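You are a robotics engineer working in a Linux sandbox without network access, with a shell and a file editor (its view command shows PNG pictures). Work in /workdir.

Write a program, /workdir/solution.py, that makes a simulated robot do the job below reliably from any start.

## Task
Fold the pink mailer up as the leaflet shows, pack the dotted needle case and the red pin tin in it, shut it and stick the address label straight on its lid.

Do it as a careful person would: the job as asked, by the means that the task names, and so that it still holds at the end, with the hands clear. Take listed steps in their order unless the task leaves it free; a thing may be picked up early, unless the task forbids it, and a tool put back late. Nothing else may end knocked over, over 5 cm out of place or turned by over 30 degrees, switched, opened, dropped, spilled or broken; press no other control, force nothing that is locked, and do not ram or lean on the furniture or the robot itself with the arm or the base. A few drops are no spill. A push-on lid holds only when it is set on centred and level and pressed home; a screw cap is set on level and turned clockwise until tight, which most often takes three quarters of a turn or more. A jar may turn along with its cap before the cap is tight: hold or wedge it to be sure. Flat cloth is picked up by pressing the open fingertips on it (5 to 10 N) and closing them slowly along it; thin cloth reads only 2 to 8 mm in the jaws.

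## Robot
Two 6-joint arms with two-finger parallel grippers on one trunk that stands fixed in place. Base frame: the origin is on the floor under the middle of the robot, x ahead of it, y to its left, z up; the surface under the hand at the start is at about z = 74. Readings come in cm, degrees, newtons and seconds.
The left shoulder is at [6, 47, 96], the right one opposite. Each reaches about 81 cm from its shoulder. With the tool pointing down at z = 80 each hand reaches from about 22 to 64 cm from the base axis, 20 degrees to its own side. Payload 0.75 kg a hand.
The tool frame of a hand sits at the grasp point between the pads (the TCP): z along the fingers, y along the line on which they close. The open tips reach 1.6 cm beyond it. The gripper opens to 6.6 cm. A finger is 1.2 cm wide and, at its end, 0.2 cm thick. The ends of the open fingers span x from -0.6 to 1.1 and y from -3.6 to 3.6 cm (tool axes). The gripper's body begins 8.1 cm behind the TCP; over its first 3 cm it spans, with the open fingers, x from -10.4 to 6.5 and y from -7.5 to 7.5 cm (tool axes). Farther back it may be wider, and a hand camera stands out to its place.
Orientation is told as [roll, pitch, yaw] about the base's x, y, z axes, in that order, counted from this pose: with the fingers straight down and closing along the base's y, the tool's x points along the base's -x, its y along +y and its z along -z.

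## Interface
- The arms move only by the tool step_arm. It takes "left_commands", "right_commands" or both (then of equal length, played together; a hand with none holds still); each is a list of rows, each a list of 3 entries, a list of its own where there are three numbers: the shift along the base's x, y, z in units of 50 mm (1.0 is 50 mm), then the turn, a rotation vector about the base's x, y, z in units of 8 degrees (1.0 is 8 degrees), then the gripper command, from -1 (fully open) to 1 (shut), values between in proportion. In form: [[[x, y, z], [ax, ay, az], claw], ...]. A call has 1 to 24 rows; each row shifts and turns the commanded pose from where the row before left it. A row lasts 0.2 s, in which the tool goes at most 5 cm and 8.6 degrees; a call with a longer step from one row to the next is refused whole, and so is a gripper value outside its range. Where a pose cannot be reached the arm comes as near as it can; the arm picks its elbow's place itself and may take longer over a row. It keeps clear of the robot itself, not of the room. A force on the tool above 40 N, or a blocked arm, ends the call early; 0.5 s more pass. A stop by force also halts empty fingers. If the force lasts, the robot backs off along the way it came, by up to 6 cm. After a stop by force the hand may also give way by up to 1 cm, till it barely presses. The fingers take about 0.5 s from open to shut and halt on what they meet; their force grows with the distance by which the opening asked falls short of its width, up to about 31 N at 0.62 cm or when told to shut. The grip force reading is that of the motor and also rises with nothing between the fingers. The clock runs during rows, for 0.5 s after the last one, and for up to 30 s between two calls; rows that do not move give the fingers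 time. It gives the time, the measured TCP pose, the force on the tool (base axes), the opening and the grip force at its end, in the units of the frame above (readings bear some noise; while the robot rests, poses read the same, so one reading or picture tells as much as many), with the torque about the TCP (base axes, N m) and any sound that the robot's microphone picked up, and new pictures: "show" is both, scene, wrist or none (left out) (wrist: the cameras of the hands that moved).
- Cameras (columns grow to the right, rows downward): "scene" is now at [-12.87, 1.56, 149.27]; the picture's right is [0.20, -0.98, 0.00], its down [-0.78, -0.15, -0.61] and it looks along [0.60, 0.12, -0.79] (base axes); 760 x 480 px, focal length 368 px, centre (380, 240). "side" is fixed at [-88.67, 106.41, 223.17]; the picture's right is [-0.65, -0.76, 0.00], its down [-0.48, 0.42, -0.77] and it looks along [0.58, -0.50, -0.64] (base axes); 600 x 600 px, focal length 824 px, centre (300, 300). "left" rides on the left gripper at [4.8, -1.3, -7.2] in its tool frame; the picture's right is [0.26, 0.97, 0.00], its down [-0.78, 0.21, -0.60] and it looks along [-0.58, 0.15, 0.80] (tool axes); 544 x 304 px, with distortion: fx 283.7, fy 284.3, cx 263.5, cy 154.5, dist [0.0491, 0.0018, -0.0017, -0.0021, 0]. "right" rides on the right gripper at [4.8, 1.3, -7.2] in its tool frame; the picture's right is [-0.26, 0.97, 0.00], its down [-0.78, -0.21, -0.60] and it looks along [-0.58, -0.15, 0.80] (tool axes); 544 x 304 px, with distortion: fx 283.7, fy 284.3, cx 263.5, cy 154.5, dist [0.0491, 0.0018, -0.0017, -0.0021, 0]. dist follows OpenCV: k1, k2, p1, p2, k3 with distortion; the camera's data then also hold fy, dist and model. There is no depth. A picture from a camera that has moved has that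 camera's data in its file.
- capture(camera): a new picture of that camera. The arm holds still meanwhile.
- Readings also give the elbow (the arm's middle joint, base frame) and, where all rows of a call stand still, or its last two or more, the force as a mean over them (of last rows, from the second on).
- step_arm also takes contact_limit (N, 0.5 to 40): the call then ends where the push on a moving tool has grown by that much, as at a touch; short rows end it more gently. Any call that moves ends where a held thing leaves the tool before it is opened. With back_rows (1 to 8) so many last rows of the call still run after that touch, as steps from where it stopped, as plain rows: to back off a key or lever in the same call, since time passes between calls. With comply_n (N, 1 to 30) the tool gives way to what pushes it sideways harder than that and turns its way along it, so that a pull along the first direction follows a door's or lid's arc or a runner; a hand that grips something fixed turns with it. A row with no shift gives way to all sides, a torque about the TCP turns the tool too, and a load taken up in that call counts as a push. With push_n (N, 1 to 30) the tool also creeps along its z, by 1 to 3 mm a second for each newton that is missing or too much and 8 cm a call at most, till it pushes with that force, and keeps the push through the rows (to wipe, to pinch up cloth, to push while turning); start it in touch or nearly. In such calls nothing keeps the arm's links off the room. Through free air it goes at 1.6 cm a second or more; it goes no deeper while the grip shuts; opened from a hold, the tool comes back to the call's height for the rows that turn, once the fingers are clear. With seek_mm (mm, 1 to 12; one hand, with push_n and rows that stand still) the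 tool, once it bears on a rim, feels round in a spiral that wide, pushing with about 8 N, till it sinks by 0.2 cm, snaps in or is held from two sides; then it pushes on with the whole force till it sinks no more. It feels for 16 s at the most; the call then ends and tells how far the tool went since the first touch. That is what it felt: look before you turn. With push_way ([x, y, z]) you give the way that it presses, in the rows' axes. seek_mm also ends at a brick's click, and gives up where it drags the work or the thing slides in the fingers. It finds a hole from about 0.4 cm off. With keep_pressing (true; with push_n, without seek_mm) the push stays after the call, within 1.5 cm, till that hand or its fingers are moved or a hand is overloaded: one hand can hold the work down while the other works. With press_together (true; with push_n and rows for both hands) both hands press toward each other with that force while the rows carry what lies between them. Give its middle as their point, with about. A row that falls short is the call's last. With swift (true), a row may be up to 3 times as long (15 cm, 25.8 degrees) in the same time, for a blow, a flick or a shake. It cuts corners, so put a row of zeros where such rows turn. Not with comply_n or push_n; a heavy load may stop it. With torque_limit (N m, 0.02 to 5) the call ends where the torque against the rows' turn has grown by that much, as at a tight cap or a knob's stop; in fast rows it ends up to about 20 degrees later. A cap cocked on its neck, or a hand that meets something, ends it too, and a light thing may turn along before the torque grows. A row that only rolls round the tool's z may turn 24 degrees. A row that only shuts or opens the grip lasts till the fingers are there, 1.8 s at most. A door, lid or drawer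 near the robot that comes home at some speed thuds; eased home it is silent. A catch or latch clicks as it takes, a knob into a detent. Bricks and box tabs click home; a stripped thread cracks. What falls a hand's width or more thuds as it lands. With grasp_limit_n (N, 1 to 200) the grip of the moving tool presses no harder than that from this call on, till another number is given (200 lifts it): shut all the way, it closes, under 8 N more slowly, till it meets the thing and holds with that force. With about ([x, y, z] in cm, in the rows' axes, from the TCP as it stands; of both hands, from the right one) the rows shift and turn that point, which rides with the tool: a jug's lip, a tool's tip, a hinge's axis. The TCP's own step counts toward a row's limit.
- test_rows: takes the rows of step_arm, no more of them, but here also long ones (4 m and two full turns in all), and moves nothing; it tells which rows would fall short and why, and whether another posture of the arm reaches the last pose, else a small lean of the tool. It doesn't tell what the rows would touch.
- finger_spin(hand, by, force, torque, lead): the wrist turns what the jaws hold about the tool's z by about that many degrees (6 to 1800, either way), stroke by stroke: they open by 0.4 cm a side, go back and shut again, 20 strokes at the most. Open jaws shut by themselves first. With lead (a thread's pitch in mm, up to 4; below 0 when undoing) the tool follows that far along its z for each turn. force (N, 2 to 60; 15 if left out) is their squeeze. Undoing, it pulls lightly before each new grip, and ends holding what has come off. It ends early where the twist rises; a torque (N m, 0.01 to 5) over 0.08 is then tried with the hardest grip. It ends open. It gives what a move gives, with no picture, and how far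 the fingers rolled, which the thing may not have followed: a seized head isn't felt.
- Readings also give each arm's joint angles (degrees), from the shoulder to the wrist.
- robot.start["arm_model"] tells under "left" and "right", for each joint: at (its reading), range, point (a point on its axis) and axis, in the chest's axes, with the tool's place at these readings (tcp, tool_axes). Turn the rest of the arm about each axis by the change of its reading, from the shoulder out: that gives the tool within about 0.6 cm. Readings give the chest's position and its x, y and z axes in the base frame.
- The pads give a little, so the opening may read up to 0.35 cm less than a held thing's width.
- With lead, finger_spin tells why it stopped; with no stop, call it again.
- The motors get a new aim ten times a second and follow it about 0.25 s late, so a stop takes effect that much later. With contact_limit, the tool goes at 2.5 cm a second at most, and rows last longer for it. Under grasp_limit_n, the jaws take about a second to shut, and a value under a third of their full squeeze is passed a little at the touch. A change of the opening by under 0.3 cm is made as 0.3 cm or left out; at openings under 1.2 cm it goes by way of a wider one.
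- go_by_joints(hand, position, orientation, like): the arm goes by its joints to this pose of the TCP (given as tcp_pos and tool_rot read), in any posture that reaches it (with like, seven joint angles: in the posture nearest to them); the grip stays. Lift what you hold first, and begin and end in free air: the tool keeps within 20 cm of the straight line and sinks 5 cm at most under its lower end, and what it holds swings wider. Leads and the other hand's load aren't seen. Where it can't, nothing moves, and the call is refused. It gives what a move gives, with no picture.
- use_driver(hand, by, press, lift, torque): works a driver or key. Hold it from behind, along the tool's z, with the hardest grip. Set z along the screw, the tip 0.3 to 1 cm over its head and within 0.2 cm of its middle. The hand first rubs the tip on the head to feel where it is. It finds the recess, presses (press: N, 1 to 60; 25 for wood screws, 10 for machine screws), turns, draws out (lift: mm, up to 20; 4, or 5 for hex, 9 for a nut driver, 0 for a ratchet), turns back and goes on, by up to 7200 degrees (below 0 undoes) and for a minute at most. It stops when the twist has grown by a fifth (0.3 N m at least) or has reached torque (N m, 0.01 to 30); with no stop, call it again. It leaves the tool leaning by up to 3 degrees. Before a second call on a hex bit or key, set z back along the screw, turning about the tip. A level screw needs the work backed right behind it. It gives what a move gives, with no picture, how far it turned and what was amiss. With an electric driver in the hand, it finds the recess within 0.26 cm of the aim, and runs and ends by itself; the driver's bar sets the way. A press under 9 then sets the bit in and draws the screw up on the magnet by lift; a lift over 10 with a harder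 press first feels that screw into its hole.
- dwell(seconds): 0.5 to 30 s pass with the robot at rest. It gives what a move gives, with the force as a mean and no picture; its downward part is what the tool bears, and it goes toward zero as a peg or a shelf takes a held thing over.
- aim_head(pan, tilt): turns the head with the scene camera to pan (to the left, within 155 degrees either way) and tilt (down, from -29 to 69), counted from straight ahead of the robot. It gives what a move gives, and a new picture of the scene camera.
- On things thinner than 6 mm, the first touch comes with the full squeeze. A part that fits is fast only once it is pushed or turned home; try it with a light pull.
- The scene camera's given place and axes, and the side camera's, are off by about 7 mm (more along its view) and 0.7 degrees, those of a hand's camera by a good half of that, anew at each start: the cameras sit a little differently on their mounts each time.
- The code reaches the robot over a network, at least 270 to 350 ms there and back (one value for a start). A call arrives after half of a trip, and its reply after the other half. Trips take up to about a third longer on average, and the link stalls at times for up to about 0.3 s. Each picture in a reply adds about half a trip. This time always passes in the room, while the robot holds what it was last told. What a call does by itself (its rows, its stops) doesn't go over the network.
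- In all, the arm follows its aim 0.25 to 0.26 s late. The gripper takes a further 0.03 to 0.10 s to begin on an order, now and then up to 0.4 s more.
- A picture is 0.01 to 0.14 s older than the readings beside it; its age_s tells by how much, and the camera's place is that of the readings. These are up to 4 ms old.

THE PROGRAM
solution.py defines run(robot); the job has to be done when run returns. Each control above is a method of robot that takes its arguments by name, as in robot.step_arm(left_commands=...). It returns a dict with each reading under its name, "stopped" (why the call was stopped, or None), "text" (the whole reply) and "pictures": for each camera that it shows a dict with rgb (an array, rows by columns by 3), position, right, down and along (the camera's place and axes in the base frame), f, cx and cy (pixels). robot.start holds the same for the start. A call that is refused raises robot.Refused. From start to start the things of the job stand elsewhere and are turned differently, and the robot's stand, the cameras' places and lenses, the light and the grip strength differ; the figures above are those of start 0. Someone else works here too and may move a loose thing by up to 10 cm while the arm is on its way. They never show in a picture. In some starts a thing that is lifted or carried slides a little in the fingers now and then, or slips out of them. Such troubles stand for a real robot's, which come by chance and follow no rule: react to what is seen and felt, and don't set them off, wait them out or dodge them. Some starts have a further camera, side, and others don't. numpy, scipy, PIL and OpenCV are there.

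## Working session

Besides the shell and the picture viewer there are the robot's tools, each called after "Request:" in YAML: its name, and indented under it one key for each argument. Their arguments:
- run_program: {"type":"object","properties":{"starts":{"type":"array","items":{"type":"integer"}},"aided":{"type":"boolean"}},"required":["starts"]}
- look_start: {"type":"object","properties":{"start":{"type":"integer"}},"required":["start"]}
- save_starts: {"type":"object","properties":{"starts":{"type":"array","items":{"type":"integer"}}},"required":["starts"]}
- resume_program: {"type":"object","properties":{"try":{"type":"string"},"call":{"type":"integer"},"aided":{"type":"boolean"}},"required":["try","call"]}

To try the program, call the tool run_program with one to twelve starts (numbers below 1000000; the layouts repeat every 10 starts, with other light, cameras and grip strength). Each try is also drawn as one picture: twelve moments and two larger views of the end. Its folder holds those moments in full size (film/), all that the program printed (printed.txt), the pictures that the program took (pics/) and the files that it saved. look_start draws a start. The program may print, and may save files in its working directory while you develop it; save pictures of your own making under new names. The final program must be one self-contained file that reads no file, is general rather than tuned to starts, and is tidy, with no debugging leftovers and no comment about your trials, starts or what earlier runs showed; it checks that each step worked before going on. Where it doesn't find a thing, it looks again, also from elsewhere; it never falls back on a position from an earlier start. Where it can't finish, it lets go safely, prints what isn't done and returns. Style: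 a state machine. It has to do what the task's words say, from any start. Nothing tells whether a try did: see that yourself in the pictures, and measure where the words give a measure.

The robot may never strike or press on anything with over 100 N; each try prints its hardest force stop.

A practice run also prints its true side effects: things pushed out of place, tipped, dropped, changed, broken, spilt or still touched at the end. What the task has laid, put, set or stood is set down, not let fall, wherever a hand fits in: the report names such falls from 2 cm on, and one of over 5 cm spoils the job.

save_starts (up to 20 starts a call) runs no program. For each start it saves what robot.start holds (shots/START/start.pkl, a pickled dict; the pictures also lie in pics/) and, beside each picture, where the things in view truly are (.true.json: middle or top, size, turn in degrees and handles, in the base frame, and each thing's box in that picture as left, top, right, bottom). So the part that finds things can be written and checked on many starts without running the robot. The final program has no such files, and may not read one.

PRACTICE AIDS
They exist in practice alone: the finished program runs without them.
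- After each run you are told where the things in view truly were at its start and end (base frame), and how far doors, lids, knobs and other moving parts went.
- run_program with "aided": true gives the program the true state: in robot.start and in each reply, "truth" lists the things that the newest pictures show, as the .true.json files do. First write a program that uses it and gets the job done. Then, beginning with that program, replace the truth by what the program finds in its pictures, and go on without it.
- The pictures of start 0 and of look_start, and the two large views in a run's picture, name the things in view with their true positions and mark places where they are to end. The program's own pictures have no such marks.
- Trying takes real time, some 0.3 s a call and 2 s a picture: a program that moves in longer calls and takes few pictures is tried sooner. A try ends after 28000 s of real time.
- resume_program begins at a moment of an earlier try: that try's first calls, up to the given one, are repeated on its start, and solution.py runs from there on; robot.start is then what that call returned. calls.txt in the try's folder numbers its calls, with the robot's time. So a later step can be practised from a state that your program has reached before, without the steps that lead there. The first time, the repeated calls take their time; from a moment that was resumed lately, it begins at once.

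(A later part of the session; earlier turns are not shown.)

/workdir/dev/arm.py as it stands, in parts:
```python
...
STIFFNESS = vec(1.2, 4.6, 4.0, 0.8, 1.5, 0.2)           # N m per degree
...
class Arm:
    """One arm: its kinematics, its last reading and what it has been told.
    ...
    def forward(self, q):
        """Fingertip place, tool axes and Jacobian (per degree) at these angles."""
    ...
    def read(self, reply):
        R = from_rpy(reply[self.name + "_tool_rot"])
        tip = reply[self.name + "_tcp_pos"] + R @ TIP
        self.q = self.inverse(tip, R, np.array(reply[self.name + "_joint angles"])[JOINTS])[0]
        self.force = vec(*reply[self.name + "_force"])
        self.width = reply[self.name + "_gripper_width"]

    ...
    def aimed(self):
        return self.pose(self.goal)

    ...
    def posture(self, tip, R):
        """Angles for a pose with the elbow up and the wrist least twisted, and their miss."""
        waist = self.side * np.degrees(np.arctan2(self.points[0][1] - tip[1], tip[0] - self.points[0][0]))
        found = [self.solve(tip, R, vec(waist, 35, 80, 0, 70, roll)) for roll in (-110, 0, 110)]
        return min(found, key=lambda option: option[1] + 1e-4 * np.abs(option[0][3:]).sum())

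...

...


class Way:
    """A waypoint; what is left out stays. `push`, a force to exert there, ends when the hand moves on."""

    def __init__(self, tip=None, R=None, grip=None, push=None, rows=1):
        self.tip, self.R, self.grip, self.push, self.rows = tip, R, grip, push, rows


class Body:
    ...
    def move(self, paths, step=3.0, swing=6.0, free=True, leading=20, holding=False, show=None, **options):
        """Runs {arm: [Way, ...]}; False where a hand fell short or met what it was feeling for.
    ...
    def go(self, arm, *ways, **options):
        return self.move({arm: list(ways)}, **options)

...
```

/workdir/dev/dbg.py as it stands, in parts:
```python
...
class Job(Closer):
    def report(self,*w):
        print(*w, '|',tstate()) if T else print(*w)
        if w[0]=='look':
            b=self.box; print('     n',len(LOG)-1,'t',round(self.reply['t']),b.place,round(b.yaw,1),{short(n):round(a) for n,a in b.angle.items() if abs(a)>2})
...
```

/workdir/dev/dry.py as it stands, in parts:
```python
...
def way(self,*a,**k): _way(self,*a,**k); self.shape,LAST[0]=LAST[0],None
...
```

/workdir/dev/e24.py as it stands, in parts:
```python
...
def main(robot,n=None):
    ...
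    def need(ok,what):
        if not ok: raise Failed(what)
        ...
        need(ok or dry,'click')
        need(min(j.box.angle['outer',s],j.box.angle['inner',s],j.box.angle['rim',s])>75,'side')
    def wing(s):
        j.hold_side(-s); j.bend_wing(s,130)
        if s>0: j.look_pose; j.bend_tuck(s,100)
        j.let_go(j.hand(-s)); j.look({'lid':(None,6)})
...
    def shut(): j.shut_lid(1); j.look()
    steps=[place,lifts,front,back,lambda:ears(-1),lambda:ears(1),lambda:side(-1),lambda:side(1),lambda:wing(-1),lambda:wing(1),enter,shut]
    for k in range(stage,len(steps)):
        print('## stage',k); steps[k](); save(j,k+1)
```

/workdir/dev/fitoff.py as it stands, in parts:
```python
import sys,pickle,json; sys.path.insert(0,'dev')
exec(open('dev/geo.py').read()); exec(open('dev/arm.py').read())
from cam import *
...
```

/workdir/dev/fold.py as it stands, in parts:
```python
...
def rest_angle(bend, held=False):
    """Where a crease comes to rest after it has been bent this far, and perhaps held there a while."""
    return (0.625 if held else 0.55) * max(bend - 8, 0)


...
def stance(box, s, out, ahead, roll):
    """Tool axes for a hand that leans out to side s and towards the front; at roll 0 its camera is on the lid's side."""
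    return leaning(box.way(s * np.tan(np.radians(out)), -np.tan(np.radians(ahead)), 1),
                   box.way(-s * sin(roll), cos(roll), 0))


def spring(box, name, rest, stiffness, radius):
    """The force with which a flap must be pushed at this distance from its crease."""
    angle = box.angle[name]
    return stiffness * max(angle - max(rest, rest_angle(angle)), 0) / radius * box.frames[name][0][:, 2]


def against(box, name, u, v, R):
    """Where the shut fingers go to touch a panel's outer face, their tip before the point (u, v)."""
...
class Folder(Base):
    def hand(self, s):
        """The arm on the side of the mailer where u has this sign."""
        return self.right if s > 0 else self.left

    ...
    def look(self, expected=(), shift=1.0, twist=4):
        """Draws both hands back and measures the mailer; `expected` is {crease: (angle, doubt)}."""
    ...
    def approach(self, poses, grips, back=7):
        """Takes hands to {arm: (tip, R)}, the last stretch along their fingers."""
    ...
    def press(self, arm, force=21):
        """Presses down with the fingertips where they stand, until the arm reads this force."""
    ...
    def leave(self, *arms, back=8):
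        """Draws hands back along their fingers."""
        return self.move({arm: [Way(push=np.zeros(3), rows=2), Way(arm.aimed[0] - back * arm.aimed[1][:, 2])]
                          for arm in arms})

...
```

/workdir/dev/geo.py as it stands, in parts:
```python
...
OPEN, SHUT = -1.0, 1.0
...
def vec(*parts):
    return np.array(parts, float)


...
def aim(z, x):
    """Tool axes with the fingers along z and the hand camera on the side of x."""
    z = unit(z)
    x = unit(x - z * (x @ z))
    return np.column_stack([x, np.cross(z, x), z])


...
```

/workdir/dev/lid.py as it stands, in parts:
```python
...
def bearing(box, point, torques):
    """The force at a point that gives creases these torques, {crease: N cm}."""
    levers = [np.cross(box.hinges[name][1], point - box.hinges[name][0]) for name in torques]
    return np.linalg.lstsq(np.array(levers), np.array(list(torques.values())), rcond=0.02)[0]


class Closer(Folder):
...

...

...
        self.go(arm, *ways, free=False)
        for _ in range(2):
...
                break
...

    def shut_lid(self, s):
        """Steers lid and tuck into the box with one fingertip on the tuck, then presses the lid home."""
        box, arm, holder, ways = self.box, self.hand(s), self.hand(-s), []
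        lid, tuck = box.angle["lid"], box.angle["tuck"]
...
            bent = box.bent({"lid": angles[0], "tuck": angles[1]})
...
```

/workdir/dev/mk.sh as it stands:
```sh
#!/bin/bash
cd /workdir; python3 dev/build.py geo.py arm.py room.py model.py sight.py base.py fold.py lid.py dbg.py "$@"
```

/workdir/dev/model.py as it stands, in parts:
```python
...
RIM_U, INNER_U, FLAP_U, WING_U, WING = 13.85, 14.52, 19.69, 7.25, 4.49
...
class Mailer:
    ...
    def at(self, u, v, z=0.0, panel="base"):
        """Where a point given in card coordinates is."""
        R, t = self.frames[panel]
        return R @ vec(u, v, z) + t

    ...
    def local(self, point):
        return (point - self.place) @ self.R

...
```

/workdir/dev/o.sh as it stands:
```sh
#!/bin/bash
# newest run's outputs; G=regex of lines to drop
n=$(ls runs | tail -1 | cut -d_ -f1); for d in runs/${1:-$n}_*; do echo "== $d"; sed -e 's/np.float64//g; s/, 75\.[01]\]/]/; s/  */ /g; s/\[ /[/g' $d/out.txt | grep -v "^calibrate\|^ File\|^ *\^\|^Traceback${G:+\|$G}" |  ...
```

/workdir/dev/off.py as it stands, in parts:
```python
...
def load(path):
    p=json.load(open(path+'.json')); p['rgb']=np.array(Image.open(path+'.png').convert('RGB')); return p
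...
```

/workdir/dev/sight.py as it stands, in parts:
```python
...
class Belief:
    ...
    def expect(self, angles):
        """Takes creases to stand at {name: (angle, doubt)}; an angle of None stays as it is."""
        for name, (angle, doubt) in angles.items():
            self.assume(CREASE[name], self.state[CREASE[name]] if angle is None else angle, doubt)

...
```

```bash
cd /workdir; python3 - <<'E'
s=open('dev/lid.py').read()
a=s.index("    def shut_lid(self, s):")
s=s[:a]+'''    def enter_wings(self):
        """Holds both wings in with a fingertip each and draws the lid down until they are inside the walls."""
        box, paths = self.box, {}
        for s in (-1, 1):
            wing, R, ways = ("wing", s), stance(box, s, 45, 5, -90), []
            rest, lid = box.angle[wing], box.angle["lid"]
            for angle, lowered in [(a, lid) for a in np.linspace(rest - 18, 104, 4)] + [(104, a) for a in np.linspace(lid, 52, 7)[1:]]:
                bent = box.bent({wing: angle, "lid": lowered})
                ways.append(Way(against(bent, wing, s * (WING_U + 3), 16.9, R), R, rows=3,
                                push=0.7 * spring(bent, wing, rest, 0.3, 3) - 1.5 * (lowered > lid) * Z))
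            paths[self.hand(s)] = ways
        self.approach({arm: (ways[0].tip, ways[0].R) for arm, ways in paths.items()}, {arm: SHUT for arm in paths}, 4)
        for part in (slice(1, 4), slice(4, 7), slice(7, None)):
            self.move({arm: ways[part] for arm, ways in paths.items()}, free=False)
            self.report("   wings", *[box.local(arm.tip) - box.local(arm.aimed[0]) for arm in paths], self.left.force, self.right.force)
        self.move({arm: [Way(rows=10)] for arm in paths}, free=False)
        self.move({self.hand(s): [Way(self.hand(s).aimed[0] + box.way(3 * s, 0, 1), rows=5)] for s in (-1, 1)})
        self.belief.expect({"lid": (36, 10), ("wing", 1): (88, 1), ("wing", -1): (88, 1)})

    def steer(self, arm, ways):
        """Runs ways against a spring, then adds the push that brings the hand to the last of them; gives what it added."""
        self.go(arm, *ways, free=False)
        for _ in range(2):
            miss = arm.aimed[0] - arm.tip
            self.report("   steer", -miss @ self.box.R, arm.push, arm.force)
            if np.linalg.norm(miss) < 0.3:
                break
            self.go(arm, Way(push=arm.push + 0.8 * arm.stiffness() @ miss, rows=3), free=False)
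        return arm.push - ways[-1].push

    def shut_lid(self, s):
        """Steers lid and tuck into the box with one fingertip on the tuck, then presses the lid home."""
        box, arm, holder, ways = self.box, self.hand(s), self.hand(-s), []
        lid, tuck = box.angle["lid"], box.angle["tuck"]
        for angles in ((lid - 6, tuck - 6), (lid, tuck), (max(lid, 42), tuck + 12), (max(lid, 46), 84), (49, 102), (51, 120),
                       (59, 120), (67, 118), (75, 114)):
            bent = box.bent({"lid": angles[0], "tuck": angles[1]})
            R = stance(box, s, 8, np.interp(sum(angles), (80, 160), (15, 38)), -90)
            tip = against(bent, "tuck", 0, 22.9, R)
            torques = {"lid": 0.5 * max(angles[0] - max(lid - 10, rest_angle(angles[0])), 0),
                       "tuck": 0.35 * max(angles[1] - max(tuck, rest_angle(angles[1])), 0)}
            ways.append(Way(tip, R, push=0.6 * bearing(bent, tip, torques) * bool(ways), rows=3))
        self.approach({holder: (box.at(-8.1 * s, -2, 5.8), stance(box, -s, 33, 8, 180)), arm: (ways[0].tip, ways[0].R)},
                      {holder: SHUT, arm: SHUT}, 6)
        self.press(holder, 22)
        extra = 0
        for part in (ways[1:4], ways[4:6], ways[6:7], ways[7:]):
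            extra = extra + self.steer(arm, [Way(way.tip, way.R, push=way.push + extra, rows=3) for way in part])
        self.report("   in", box.local(arm.tip))
        over = box.at(0, -3.2, 10)
        self.go(arm, Way(arm.aimed[0] - 1.8 * box.v + 0.8 * Z, rows=4))
        self.report("   off")
        self.leave(holder, back=10)
        self.go(arm, Way(over - 3 * box.v), Way(over, stance(box, s, 8, 15, -90)))
        self.report("   over")
        self.go(arm, Way(box.at(0, -3.2, 5.6), rows=8), free=False)
        self.report("   down", box.local(arm.tip), arm.force)
        self.press(arm, 14)
        self.go(arm, Way(rows=15), free=False)
        self.report("   down", box.local(arm.tip), arm.force)
        self.leave(arm)
        self.belief.expect({"lid": (88, 8), "tuck": (92, 4), ("wing", 1): (90, 1), ("wing", -1): (90, 1)})
'''
open('dev/lid.py','w').write(s)
s=open('dev/arm.py').read()
s=s.replace('''

class Way:''','''
    def stiffness(self):
        """The force, per cm, with which the joints resist a shift of the fingertips."""
        J = self.forward(self.q)[2][:3]
        return np.linalg.inv(np.degrees(J / STIFFNESS) @ J.T / 100)


class Way:''')
open('dev/arm.py','w').write(s)
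s=open('dev/e24.py').read()
s=s.replace("    def shut(): j.shut_lid(1); j.look()","    def enter(): j.enter_wings(); j.look({},1.5,5); need(j.box.angle['lid']>24,'wings')\n    def shut(): j.shut_lid(1); j.look()").replace("lambda:wing(1),shut]","lambda:wing(1),enter,shut]")
open('dev/e24.py','w').write(s)
E
dev/mk.sh e24.py runs/045_start6/ck10_171.pkl; python3 dev/dry.py 6 | awk '/## stage 10/,0' | cut -c1-250; python3 - <<'E'
exec(open('/workdir/dev/off.py').read())
st=pickle.load(open('/workdir/shots/6/start.pkl','rb')); a=Arm('right',st); a.q=a.posture(vec(31,-2,82),aim(vec(.6,.1,-.8),-Y))[0]; print(a.q,a.stiffness(),np.linalg.eigvalsh(a.stiffness()))
E
```

```text
## stage 10
   wings [ 0.4 -0.2 -0.4] [-0.5 -0.  -0.1] [0. 0. 0.] [0. 0. 0.]
   wings [ 0.1 -0.4  0.3] [-0.2 -0.3  0.6] [0. 0. 0.] [0. 0. 0.]
   wings [-0.1 -0.6 -1. ] [ 0.  -0.5 -0.7] [0. 0. 0.] [0. 0. 0.]
look 1.0
     n -1 t 594 [36.4 -0.8 75. ] -90.0 {'front': 91, 'back': 84, 'lid': 36, 'tuck': 58, 'Ro': 90, 'Rr': 80, 'Ri': 100, 'Rfe': 90, 'Rbe': 90, 'Rw': 88, 'Lo': 90, 'Lr': 80, 'Li': 100, 'Lfe': 90, 'Lbe': 90, 'Lw': 88}
## stage 11
   press [  0.   0. -65.] [0. 0. 0.]
    [steer:1353] r finger-tuck 0.5 @2
   steer [ 0.5  0.2 -1. ] [ 1.5  0.  -1.8] [0. 0. 0.]
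    [steer:1359] r finger-tuck 0.5 @0
   steer [-0.4  0.3  1.8] [-0.6 -1.6  4.1] [0. 0. 0.]
    [steer:1359] r finger-tuck 0.5 @0
    [steer:1353] r finger-tuck -0.1 @1
   steer [ 1.2  0.8 -1.6] [ 4.2  1.6 -7.2] [0. 0. 0.]
    [steer:1359] r finger-tuck -0.1 @0
   steer [-0.5  0.2  1.7] [-0.6 -1.1  3.3] [0. 0. 0.]
    [steer:1359] r finger-tuck -0.1 @0
    [steer:1353] r finger-tuck -0.0 @0
   steer [ 0.6 -0.1 -1.4] [ 2.   1.6 -5.3] [0. 0. 0.]
   steer [-0.5  0.3  1.7] [-0.3 -0.9  3.4] [0. 0. 0.]
   steer [ 0.5 -0.1 -1.2] [ 1.8  1.5 -4.6] [0. 0. 0.]
   steer [-0.6  0.3  1.7] [-0.1 -0.7  3.4] [0. 0. 0.]
   in [ 0.8 -3.8  5. ]
   off
    [shut_lid:1385] r finger-tuck -0.1 @1
   over
    [shut_lid:1387] r finger-tuck -0.1 @0
   down [ 0.4 -3.2  4.8] [0. 0. 0.]
    [shut_lid:1389] r finger-tuck -0.1 @0
    [shut_lid:1389] r finger-tuck -0.1 @0
    [shut_lid:1389] r finger-tuck -0.1 @0
    [shut_lid:1389] r finger-tuck -0.1 @0
    [shut_lid:1389] r finger-tuck -0.1 @0
   press [  0.    0.  -52.5] [0. 0. 0.]
    [shut_lid:1390] r finger-tuck -0.1 @0
   down [ 5.1 -6.2 -2.5] [0. 0. 0.]
    [shut_lid:1392] r finger-tuck -0.1 @0
look 1.0
     n -1 t 651 [36.4 -0.8 75. ] -90.0 {'front': 91, 'back': 84, 'lid': 88, 'tuck': 92, 'Ro': 90, 'Rr': 80, 'Ri': 100, 'Rfe': 90, 'Rbe': 90, 'Rw': 90, 'Lo': 90, 'Lr': 80, 'Li': 100, 'Lfe': 90, 'Lbe': 90, 'Lw': 90}
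sim time 651 calls 255
[ 74.31  33.09  95.44 -49.81  45.84  16.53] [[ 6.86  6.98 -5.4 ]
 [ 6.98 13.03 -8.34]
 [-5.4  -8.34 12.25]] [ 2.31  4.63 25.2 ]
```

Request:
resume_program:
  try: "045_start6"
  call: 171
  aided: true

```text
start 6: the program ran to its end; ended at 573 s after 7 calls; force stops 0; side effects: none; picture: runs/046_start6/film.png
truly, at the start (base frame, cm): pink mailer middle [29.6, -3.6, 75.0], turned -91.0 degrees; dotted needle case middle [46.8, 23.9, 75.7], turned -99.0 degrees; pink mailer inside top [30.0, -3.6, 75.2], turned -91.0 degrees; red pin tin middle [29.1, 20.5, 75.7], turned -108.0 degrees; address label middle [36.5, -32.8, 82.4], turned -91.0 degrees; pink mailer right outer wall middle [29.4, -14.7, 75.0], turned to 0.0 degrees (shut 90.0, open 0.0); pink mailer right back ear middle [37.1, -14.0, 75.0], turned to 0.0 degrees (shut 90.0, open 0.0); pink mailer right wall top middle [29.3, -17.8, 75.0], turned to -0.0 degrees (shut 90.0, open 0.0); pink mailer right inner wall middle [29.2, -20.8, 75.0], turned to -0.0 degrees (shut 90.0, open 0.0); pink mailer back wall middle [37.5, -3.8, 75.0], turned to -0.0 degrees (shut 90.0, open 0.0); black project board middle [36.6, -3.7, 74.4], turned -91.0 degrees; pink mailer right front ear middle [21.6, -13.6, 75.0], turned to -0.0 degrees (shut 90.0, open 0.0); pink mailer right lid wing middle [45.1, -13.1, 75.0], turned to 0.0 degrees (shut 90.0, open 0.0); pink mailer left inner wall middle [30.0, 13.6, 75.0], turned to -0.0 degrees (shut 90.0, open 0.0); pink mailer left wall top middle [30.0, 10.6, 75.0], turned to -0.0 degrees (shut 90.0, open 0.0); pink mailer left outer wall middle [29.9, 7.5, 75.0], turned to 0.0 degrees (shut 90.0, open 0.0)
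truly, at the end (base frame, cm): pink mailer middle [34.6, -2.0, 75.0], turned -89.0 degrees; dotted needle case middle [46.8, 23.9, 75.7], turned -99.0 degrees; pink mailer inside top [35.0, -2.0, 75.2], turned -89.0 degrees; red pin tin middle [28.8, 21.7, 75.7], turned -96.0 degrees; address label middle [36.5, -32.8, 82.4], turned -91.0 degrees; pink mailer right lid wing middle [38.8, -9.7, 85.8], turned to 71.4 degrees (shut 90.0, open 0.0); pink mailer left lid wing middle [38.5, 5.9, 85.8], turned to 71.4 degrees (shut 90.0, open 0.0); pink mailer left wall top middle [34.4, 6.0, 80.6], turned to 80.1 degrees (shut 90.0, open 0.0); pink mailer right wall top middle [34.7, -10.0, 80.6], turned to 80.2 degrees (shut 90.0, open 0.0); pink mailer left outer wall middle [34.4, 6.4, 77.8], turned to 89.6 degrees (shut 90.0, open 0.0); pink mailer right outer wall middle [34.7, -10.3, 77.8], turned to 89.6 degrees (shut 90.0, open 0.0); pink mailer left inner wall middle [34.4, 5.7, 78.0], turned to 99.0 degrees (shut 90.0, open 0.0); pink mailer left front ear middle [31.5, 6.0, 77.7], turned to 89.4 degrees (shut 90.0, open 0.0); pink mailer right inner wall middle [34.7, -9.6, 78.0], turned to 98.9 degrees (shut 90.0, open 0.0); pink mailer right front ear middle [31.8, -10.0, 77.7], turned to 89.4 degrees (shut 90.0, open 0.0); pink mailer left back ear middle [37.3, 6.1, 77.6], turned to 89.5 degrees (shut 90.0, open 0.0)
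truly, parts that move: pink mailer right outer wall turns from 90 (shut) to 0 (open) degrees: 0 at the start, 0 to 90.2 on the way, 89.6 at the end; pink mailer right back ear turns from 90 (shut) to 0 (open) degrees: 0 at the start, 0 to 89.6 on the way, 89.5 at the end; pink mailer right wall top turns from 90 (shut) to 0 (open) degrees: -0 at the start, -0 to 80.5 on the way, 80.2 at the end; pink mailer right inner wall turns from 90 (shut) to 0 (open) degrees: -0 at the start, -0 to 99.9 on the way, 98.9 at the end; pink mailer back wall turns from 90 (shut) to 0 (open) degrees: -0 at the start, -0 to 90.1 on the way, 90.1 at the end; pink mailer right front ear turns from 90 (shut) to 0 (open) degrees: -0 at the start, -0 to 89.6 on the way, 89.4 at the end; pink mailer right lid wing turns from 90 (shut) to 0 (open) degrees: 0 at the start, 0 to 127.3 on the way, 71.4 at the end; pink mailer left inner wall turns from 90 (shut) to 0 (open) degrees: -0 at the start, -0 to 99.9 on the way, 99 at the end
```

```bash
cd /workdir; G="press \[" dev/o.sh | sed -E 's/ (L|R)(BE|FE|IW|OW|WT)=[0-9]+//g'; ls runs/046*/*.pkl
```

```text
== runs/046_start6
model restored 10 171 552.4 552.4
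## stage 10
 wings [0.03 -0.01 -0.12] [-0.09 -0.04 -0.07] [-1.7 2.7 1.6] [-2.6 -2. -0.2] | M[35.1, -2.1]-88/0 LLW=100 L=-10 RLW=102 TF=51
 wings [0.04 -0.32 -0.14] [-0.14 -0.24 -0.14] [0.9 -0.3 1. ] [-0.1 -0.4 -0.3] | M[34.6, -2.0]-89/0 LLW=71 RLW=71
 wings [0.07 -0.2 -0.01] [-0.08 -0.38 -0.1 ] [0.5 -0.5 1.2] [0.1 -0.2 1.6] | M[34.6, -2.0]-89/0 LLW=71 RLW=71
look 0.94 | M[34.6, -2.0]-89/0 LLW=71 RLW=71
 n 7 t 572 [34.9 -2.16 75.13] -88.8 {'front': 89, 'back': 91, 'lid': -9, 'tuck': 58, 'Ro': 89, 'Rr': 79, 'Ri': 100, 'Rfe': 90, 'Rbe': 90, 'Rw': 88, 'Lo': 89, 'Lr': 79, 'Li': 100, 'Lfe': 90, 'Lbe': 90,
EXC Failed('wings') [('main', 1499), ('enter', 1495), ('need', 1455)]
real 28
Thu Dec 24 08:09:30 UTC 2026
runs/046_start6/log.pkl
```

```bash
cd /workdir; ls; ls dev; wc -l dev/*.py; ls runs | tail -8; cat dev/lid.py
```

```text
dev
pics
runs
shots
solution.py
start0
tmp
arm.py
base.py
build.py
bundle.py
cam.py
dbg.py
dry.py
e1.py
e10.py
e11.py
e12.py
e13.py
e14.py
e15.py
e16.py
e17.py
e18.py
e19.py
e2.py
e20.py
e21.py
e22.py
e23.py
e24.py
e25.py
e3.py
e4.py
e5.py
e6.py
e7.py
e8.py
e9.py
fake.py
fitoff.py
fold.py
geo.py
hull.py
kin.py
lg.py
lib0.py
lid.py
mk.sh
model.py
mont.py
o.sh
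off.py
plan.py
room.py
show.sh
sight.py
starts.json
   250 dev/arm.py
    66 dev/base.py
    17 dev/build.py
    89 dev/bundle.py
    24 dev/cam.py
    50 dev/dbg.py
   101 dev/dry.py
    26 dev/e1.py
    19 dev/e10.py
    27 dev/e11.py
    37 dev/e12.py
    27 dev/e13.py
    15 dev/e14.py
    22 dev/e15.py
    44 dev/e16.py
    37 dev/e17.py
    33 dev/e18.py
    32 dev/e19.py
    27 dev/e2.py
    31 dev/e20.py
    37 dev/e21.py
    49 dev/e22.py
    37 dev/e23.py
    54 dev/e24.py
    18 dev/e25.py
    13 dev/e3.py
     8 dev/e4.py
    30 dev/e5.py
    29 dev/e6.py
    29 dev/e7.py
    23 dev/e8.py
    27 dev/e9.py
     2 dev/fake.py
    23 dev/fitoff.py
   399 dev/fold.py
    76 dev/geo.py
    11 dev/hull.py
    26 dev/kin.py
     7 dev/lg.py
   104 dev/lib0.py
   127 dev/lid.py
   128 dev/model.py
    19 dev/mont.py
    24 dev/off.py
    39 dev/plan.py
    28 dev/room.py
   312 dev/sight.py
  2653 total
039_start6
040_start6
041_start6
042_start6
043_start6
044_start6
045_start6
046_start6

# ----------------------------------------------------------------- the lid

def bearing(box, point, torques):
    """The force at a point that gives creases these torques, {crease: N cm}."""
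    levers = [np.cross(box.hinges[name][1], point - box.hinges[name][0]) for name in torques]
    return np.linalg.lstsq(np.array(levers), np.array(list(torques.values())), rcond=0.02)[0]


class Closer(Folder):
    def hold_side(self, s):
        """Takes the finished side wall s between the jaws and bears on it."""
        box, arm = self.box, self.hand(s)
        self.approach({arm: (box.at(7.96 * s, -0.8, 3.3), stance(box, s, 0, 30, 0))}, {arm: jaws(3)}, 6)
        self.grip(arm, SHUT)
        self.go(arm, Way(push=-6 * Z, rows=2), free=False, leading=0)
        self.report("   side held", arm.width, arm.force)
        return 0.7 < arm.width < 1.3

    def let_go(self, arm, width=3.0, back=7):
        self.insist(arm, Way(push=np.zeros(3)), Way(grip=jaws(width), rows=4))
        self.leave(arm, back=back)

    def bend_wing(self, s, target):
        """Pinches a wing of the upright lid from above and turns it far inwards."""
        box, arm, wing, ways = self.box, self.hand(s), ("wing", s), []
        rest = box.angle[wing]
        for angle in np.linspace(rest, target, 12):
            bent = box.bent({wing: angle})
            R = bent.frames[wing][0]
            ways.append(Way(bent.at(s * (WING_U + 2.9), 16.7, 0, wing),
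                            leaning(R @ vec(s * sin(25), cos(25), 0), s * R[:, 0]), rows=2))
            ways[-1].angle = angle
        self.approach({arm: (ways[0].tip, ways[0].R)}, {arm: jaws(3)}, 6)
        self.grip(arm, SHUT)
        self.report("   wing", arm.width)
        if 0.1 < arm.width < 0.7:
            for part in (ways[1:7], ways[7:] + [Way(rows=14)]):
                self.go(arm, *part, free=False, holding=True)
                self.report("   wing", box.local(arm.tip) - box.local(arm.aimed[0]), arm.force, arm.width)
            self.go(arm, *[way for way in ways[-2::-1] if way.angle > rest_angle(target, True) - 5], free=False)
            self.belief.expect({wing: (rest_angle(target, True), 8)})
        self.let_go(arm)

    def bend_tuck(self, s, target):
        """Pinches the tuck from above and tips it forwards while the lid leans back."""
        box, arm, ways = self.box, self.hand(s), []
        rest, lid = box.angle["tuck"], box.angle["lid"]
        for k in np.linspace(0, 1, 12):
            bent = box.bent({"tuck": rest + k * (target - rest), "lid": lid * (1 - k) - 40 * k})
            R = bent.frames["tuck"][0]
            ways.append(Way(bent.at(2.5 * s, 21.9, 0, "tuck"), leaning(R @ vec(s * sin(15), cos(15), 0), s * R[:, 0]), rows=2))
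        self.approach({arm: (ways[0].tip, ways[0].R)}, {arm: jaws(3)}, 6)
        self.grip(arm, SHUT)
        self.report("   tuck", arm.width)
        if 0.1 < arm.width < 0.7:
            for part in (ways[1:7], ways[7:] + [Way(rows=14)]):
                self.go(arm, *part, free=False, holding=True)
                self.report("   tuck", box.local(arm.tip) - box.local(arm.aimed[0]), arm.force, arm.width)
            bent = box.bent({"tuck": rest_angle(target, True), "lid": -10})
            R = bent.frames["tuck"][0]
            self.go(arm, Way(bent.at(2.5 * s, 21.9, 0, "tuck"), leaning(R @ vec(s * sin(15), cos(15), 0), s * R[:, 0]), rows=8), free=False)
            self.belief.expect({"tuck": (rest_angle(target, True), 8), "lid": (-12, 8)})
        self.let_go(arm)

    def enter_wings(self):
        """Holds both wings in with a fingertip each and draws the lid down until they are inside the walls."""
        box, paths = self.box, {}
        for s in (-1, 1):
            wing, R, ways = ("wing", s), stance(box, s, 45, 5, -90), []
            rest, lid = box.angle[wing], box.angle["lid"]
            for angle, lowered in [(a, lid) for a in np.linspace(rest - 18, 104, 4)] + [(104, a) for a in np.linspace(lid, 52, 7)[1:]]:
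                bent = box.bent({wing: angle, "lid": lowered})
                ways.append(Way(against(bent, wing, s * (WING_U + 3), 16.9, R), R, rows=3,
                                push=0.7 * spring(bent, wing, rest, 0.3, 3) - 1.5 * (lowered > lid) * Z))
            paths[self.hand(s)] = ways
        self.approach({arm: (ways[0].tip, ways[0].R) for arm, ways in paths.items()}, {arm: SHUT for arm in paths}, 4)
        for part in (slice(1, 4), slice(4, 7), slice(7, None)):
            self.move({arm: ways[part] for arm, ways in paths.items()}, free=False)
            self.report("   wings", *[box.local(arm.tip) - box.local(arm.aimed[0]) for arm in paths], self.left.force, self.right.force)
        self.move({arm: [Way(rows=10)] for arm in paths}, free=False)
        self.move({self.hand(s): [Way(self.hand(s).aimed[0] + box.way(3 * s, 0, 1), rows=5)] for s in (-1, 1)})
        self.belief.expect({"lid": (36, 10), ("wing", 1): (88, 1), ("wing", -1): (88, 1)})

    def steer(self, arm, ways):
        """Runs ways against a spring, then adds the push that brings the hand to the last of them; gives what it added."""
        self.go(arm, *ways, free=False)
        for _ in range(2):
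            miss = arm.aimed[0] - arm.tip
            self.report("   steer", -miss @ self.box.R, arm.push, arm.force)
            if np.linalg.norm(miss) < 0.3:
                break
            self.go(arm, Way(push=arm.push + 0.8 * arm.stiffness() @ miss, rows=3), free=False)
        return arm.push - ways[-1].push

    def shut_lid(self, s):
        """Steers lid and tuck into the box with one fingertip on the tuck, then presses the lid home."""
        box, arm, holder, ways = self.box, self.hand(s), self.hand(-s), []
        lid, tuck = box.angle["lid"], box.angle["tuck"]
        for angles in ((lid - 6, tuck - 6), (lid, tuck), (max(lid, 42), tuck + 12), (max(lid, 46), 84), (49, 102), (51, 120),
                       (59, 120), (67, 118), (75, 114)):
            bent = box.bent({"lid": angles[0], "tuck": angles[1]})
            R = stance(box, s, 8, np.interp(sum(angles), (80, 160), (15, 38)), -90)
            tip = against(bent, "tuck", 0, 22.9, R)
            torques = {"lid": 0.5 * max(angles[0] - max(lid - 10, rest_angle(angles[0])), 0),
                       "tuck": 0.35 * max(angles[1] - max(tuck, rest_angle(angles[1])), 0)}
            ways.append(Way(tip, R, push=0.6 * bearing(bent, tip, torques) * bool(ways), rows=3))
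        self.approach({holder: (box.at(-8.1 * s, -2, 5.8), stance(box, -s, 33, 8, 180)), arm: (ways[0].tip, ways[0].R)},
                      {holder: SHUT, arm: SHUT}, 6)
        self.press(holder, 22)
        extra = 0
        for part in (ways[1:4], ways[4:6], ways[6:7], ways[7:]):
            extra = extra + self.steer(arm, [Way(way.tip, way.R, push=way.push + extra, rows=3) for way in part])
        self.report("   in", box.local(arm.tip))
        over = box.at(0, -3.2, 10)
        self.go(arm, Way(arm.aimed[0] - 1.8 * box.v + 0.8 * Z, rows=4))
        self.report("   off")
        self.leave(holder, back=10)
        self.go(arm, Way(over - 3 * box.v), Way(over, stance(box, s, 8, 15, -90)))
        self.report("   over")
        self.go(arm, Way(box.at(0, -3.2, 5.6), rows=8), free=False)
        self.report("   down", box.local(arm.tip), arm.force)
        self.press(arm, 14)
        self.go(arm, Way(rows=15), free=False)
        self.report("   down", box.local(arm.tip), arm.force)
        self.leave(arm)
        self.belief.expect({"lid": (88, 8), "tuck": (92, 4), ("wing", 1): (90, 1), ("wing", -1): (90, 1)})
```

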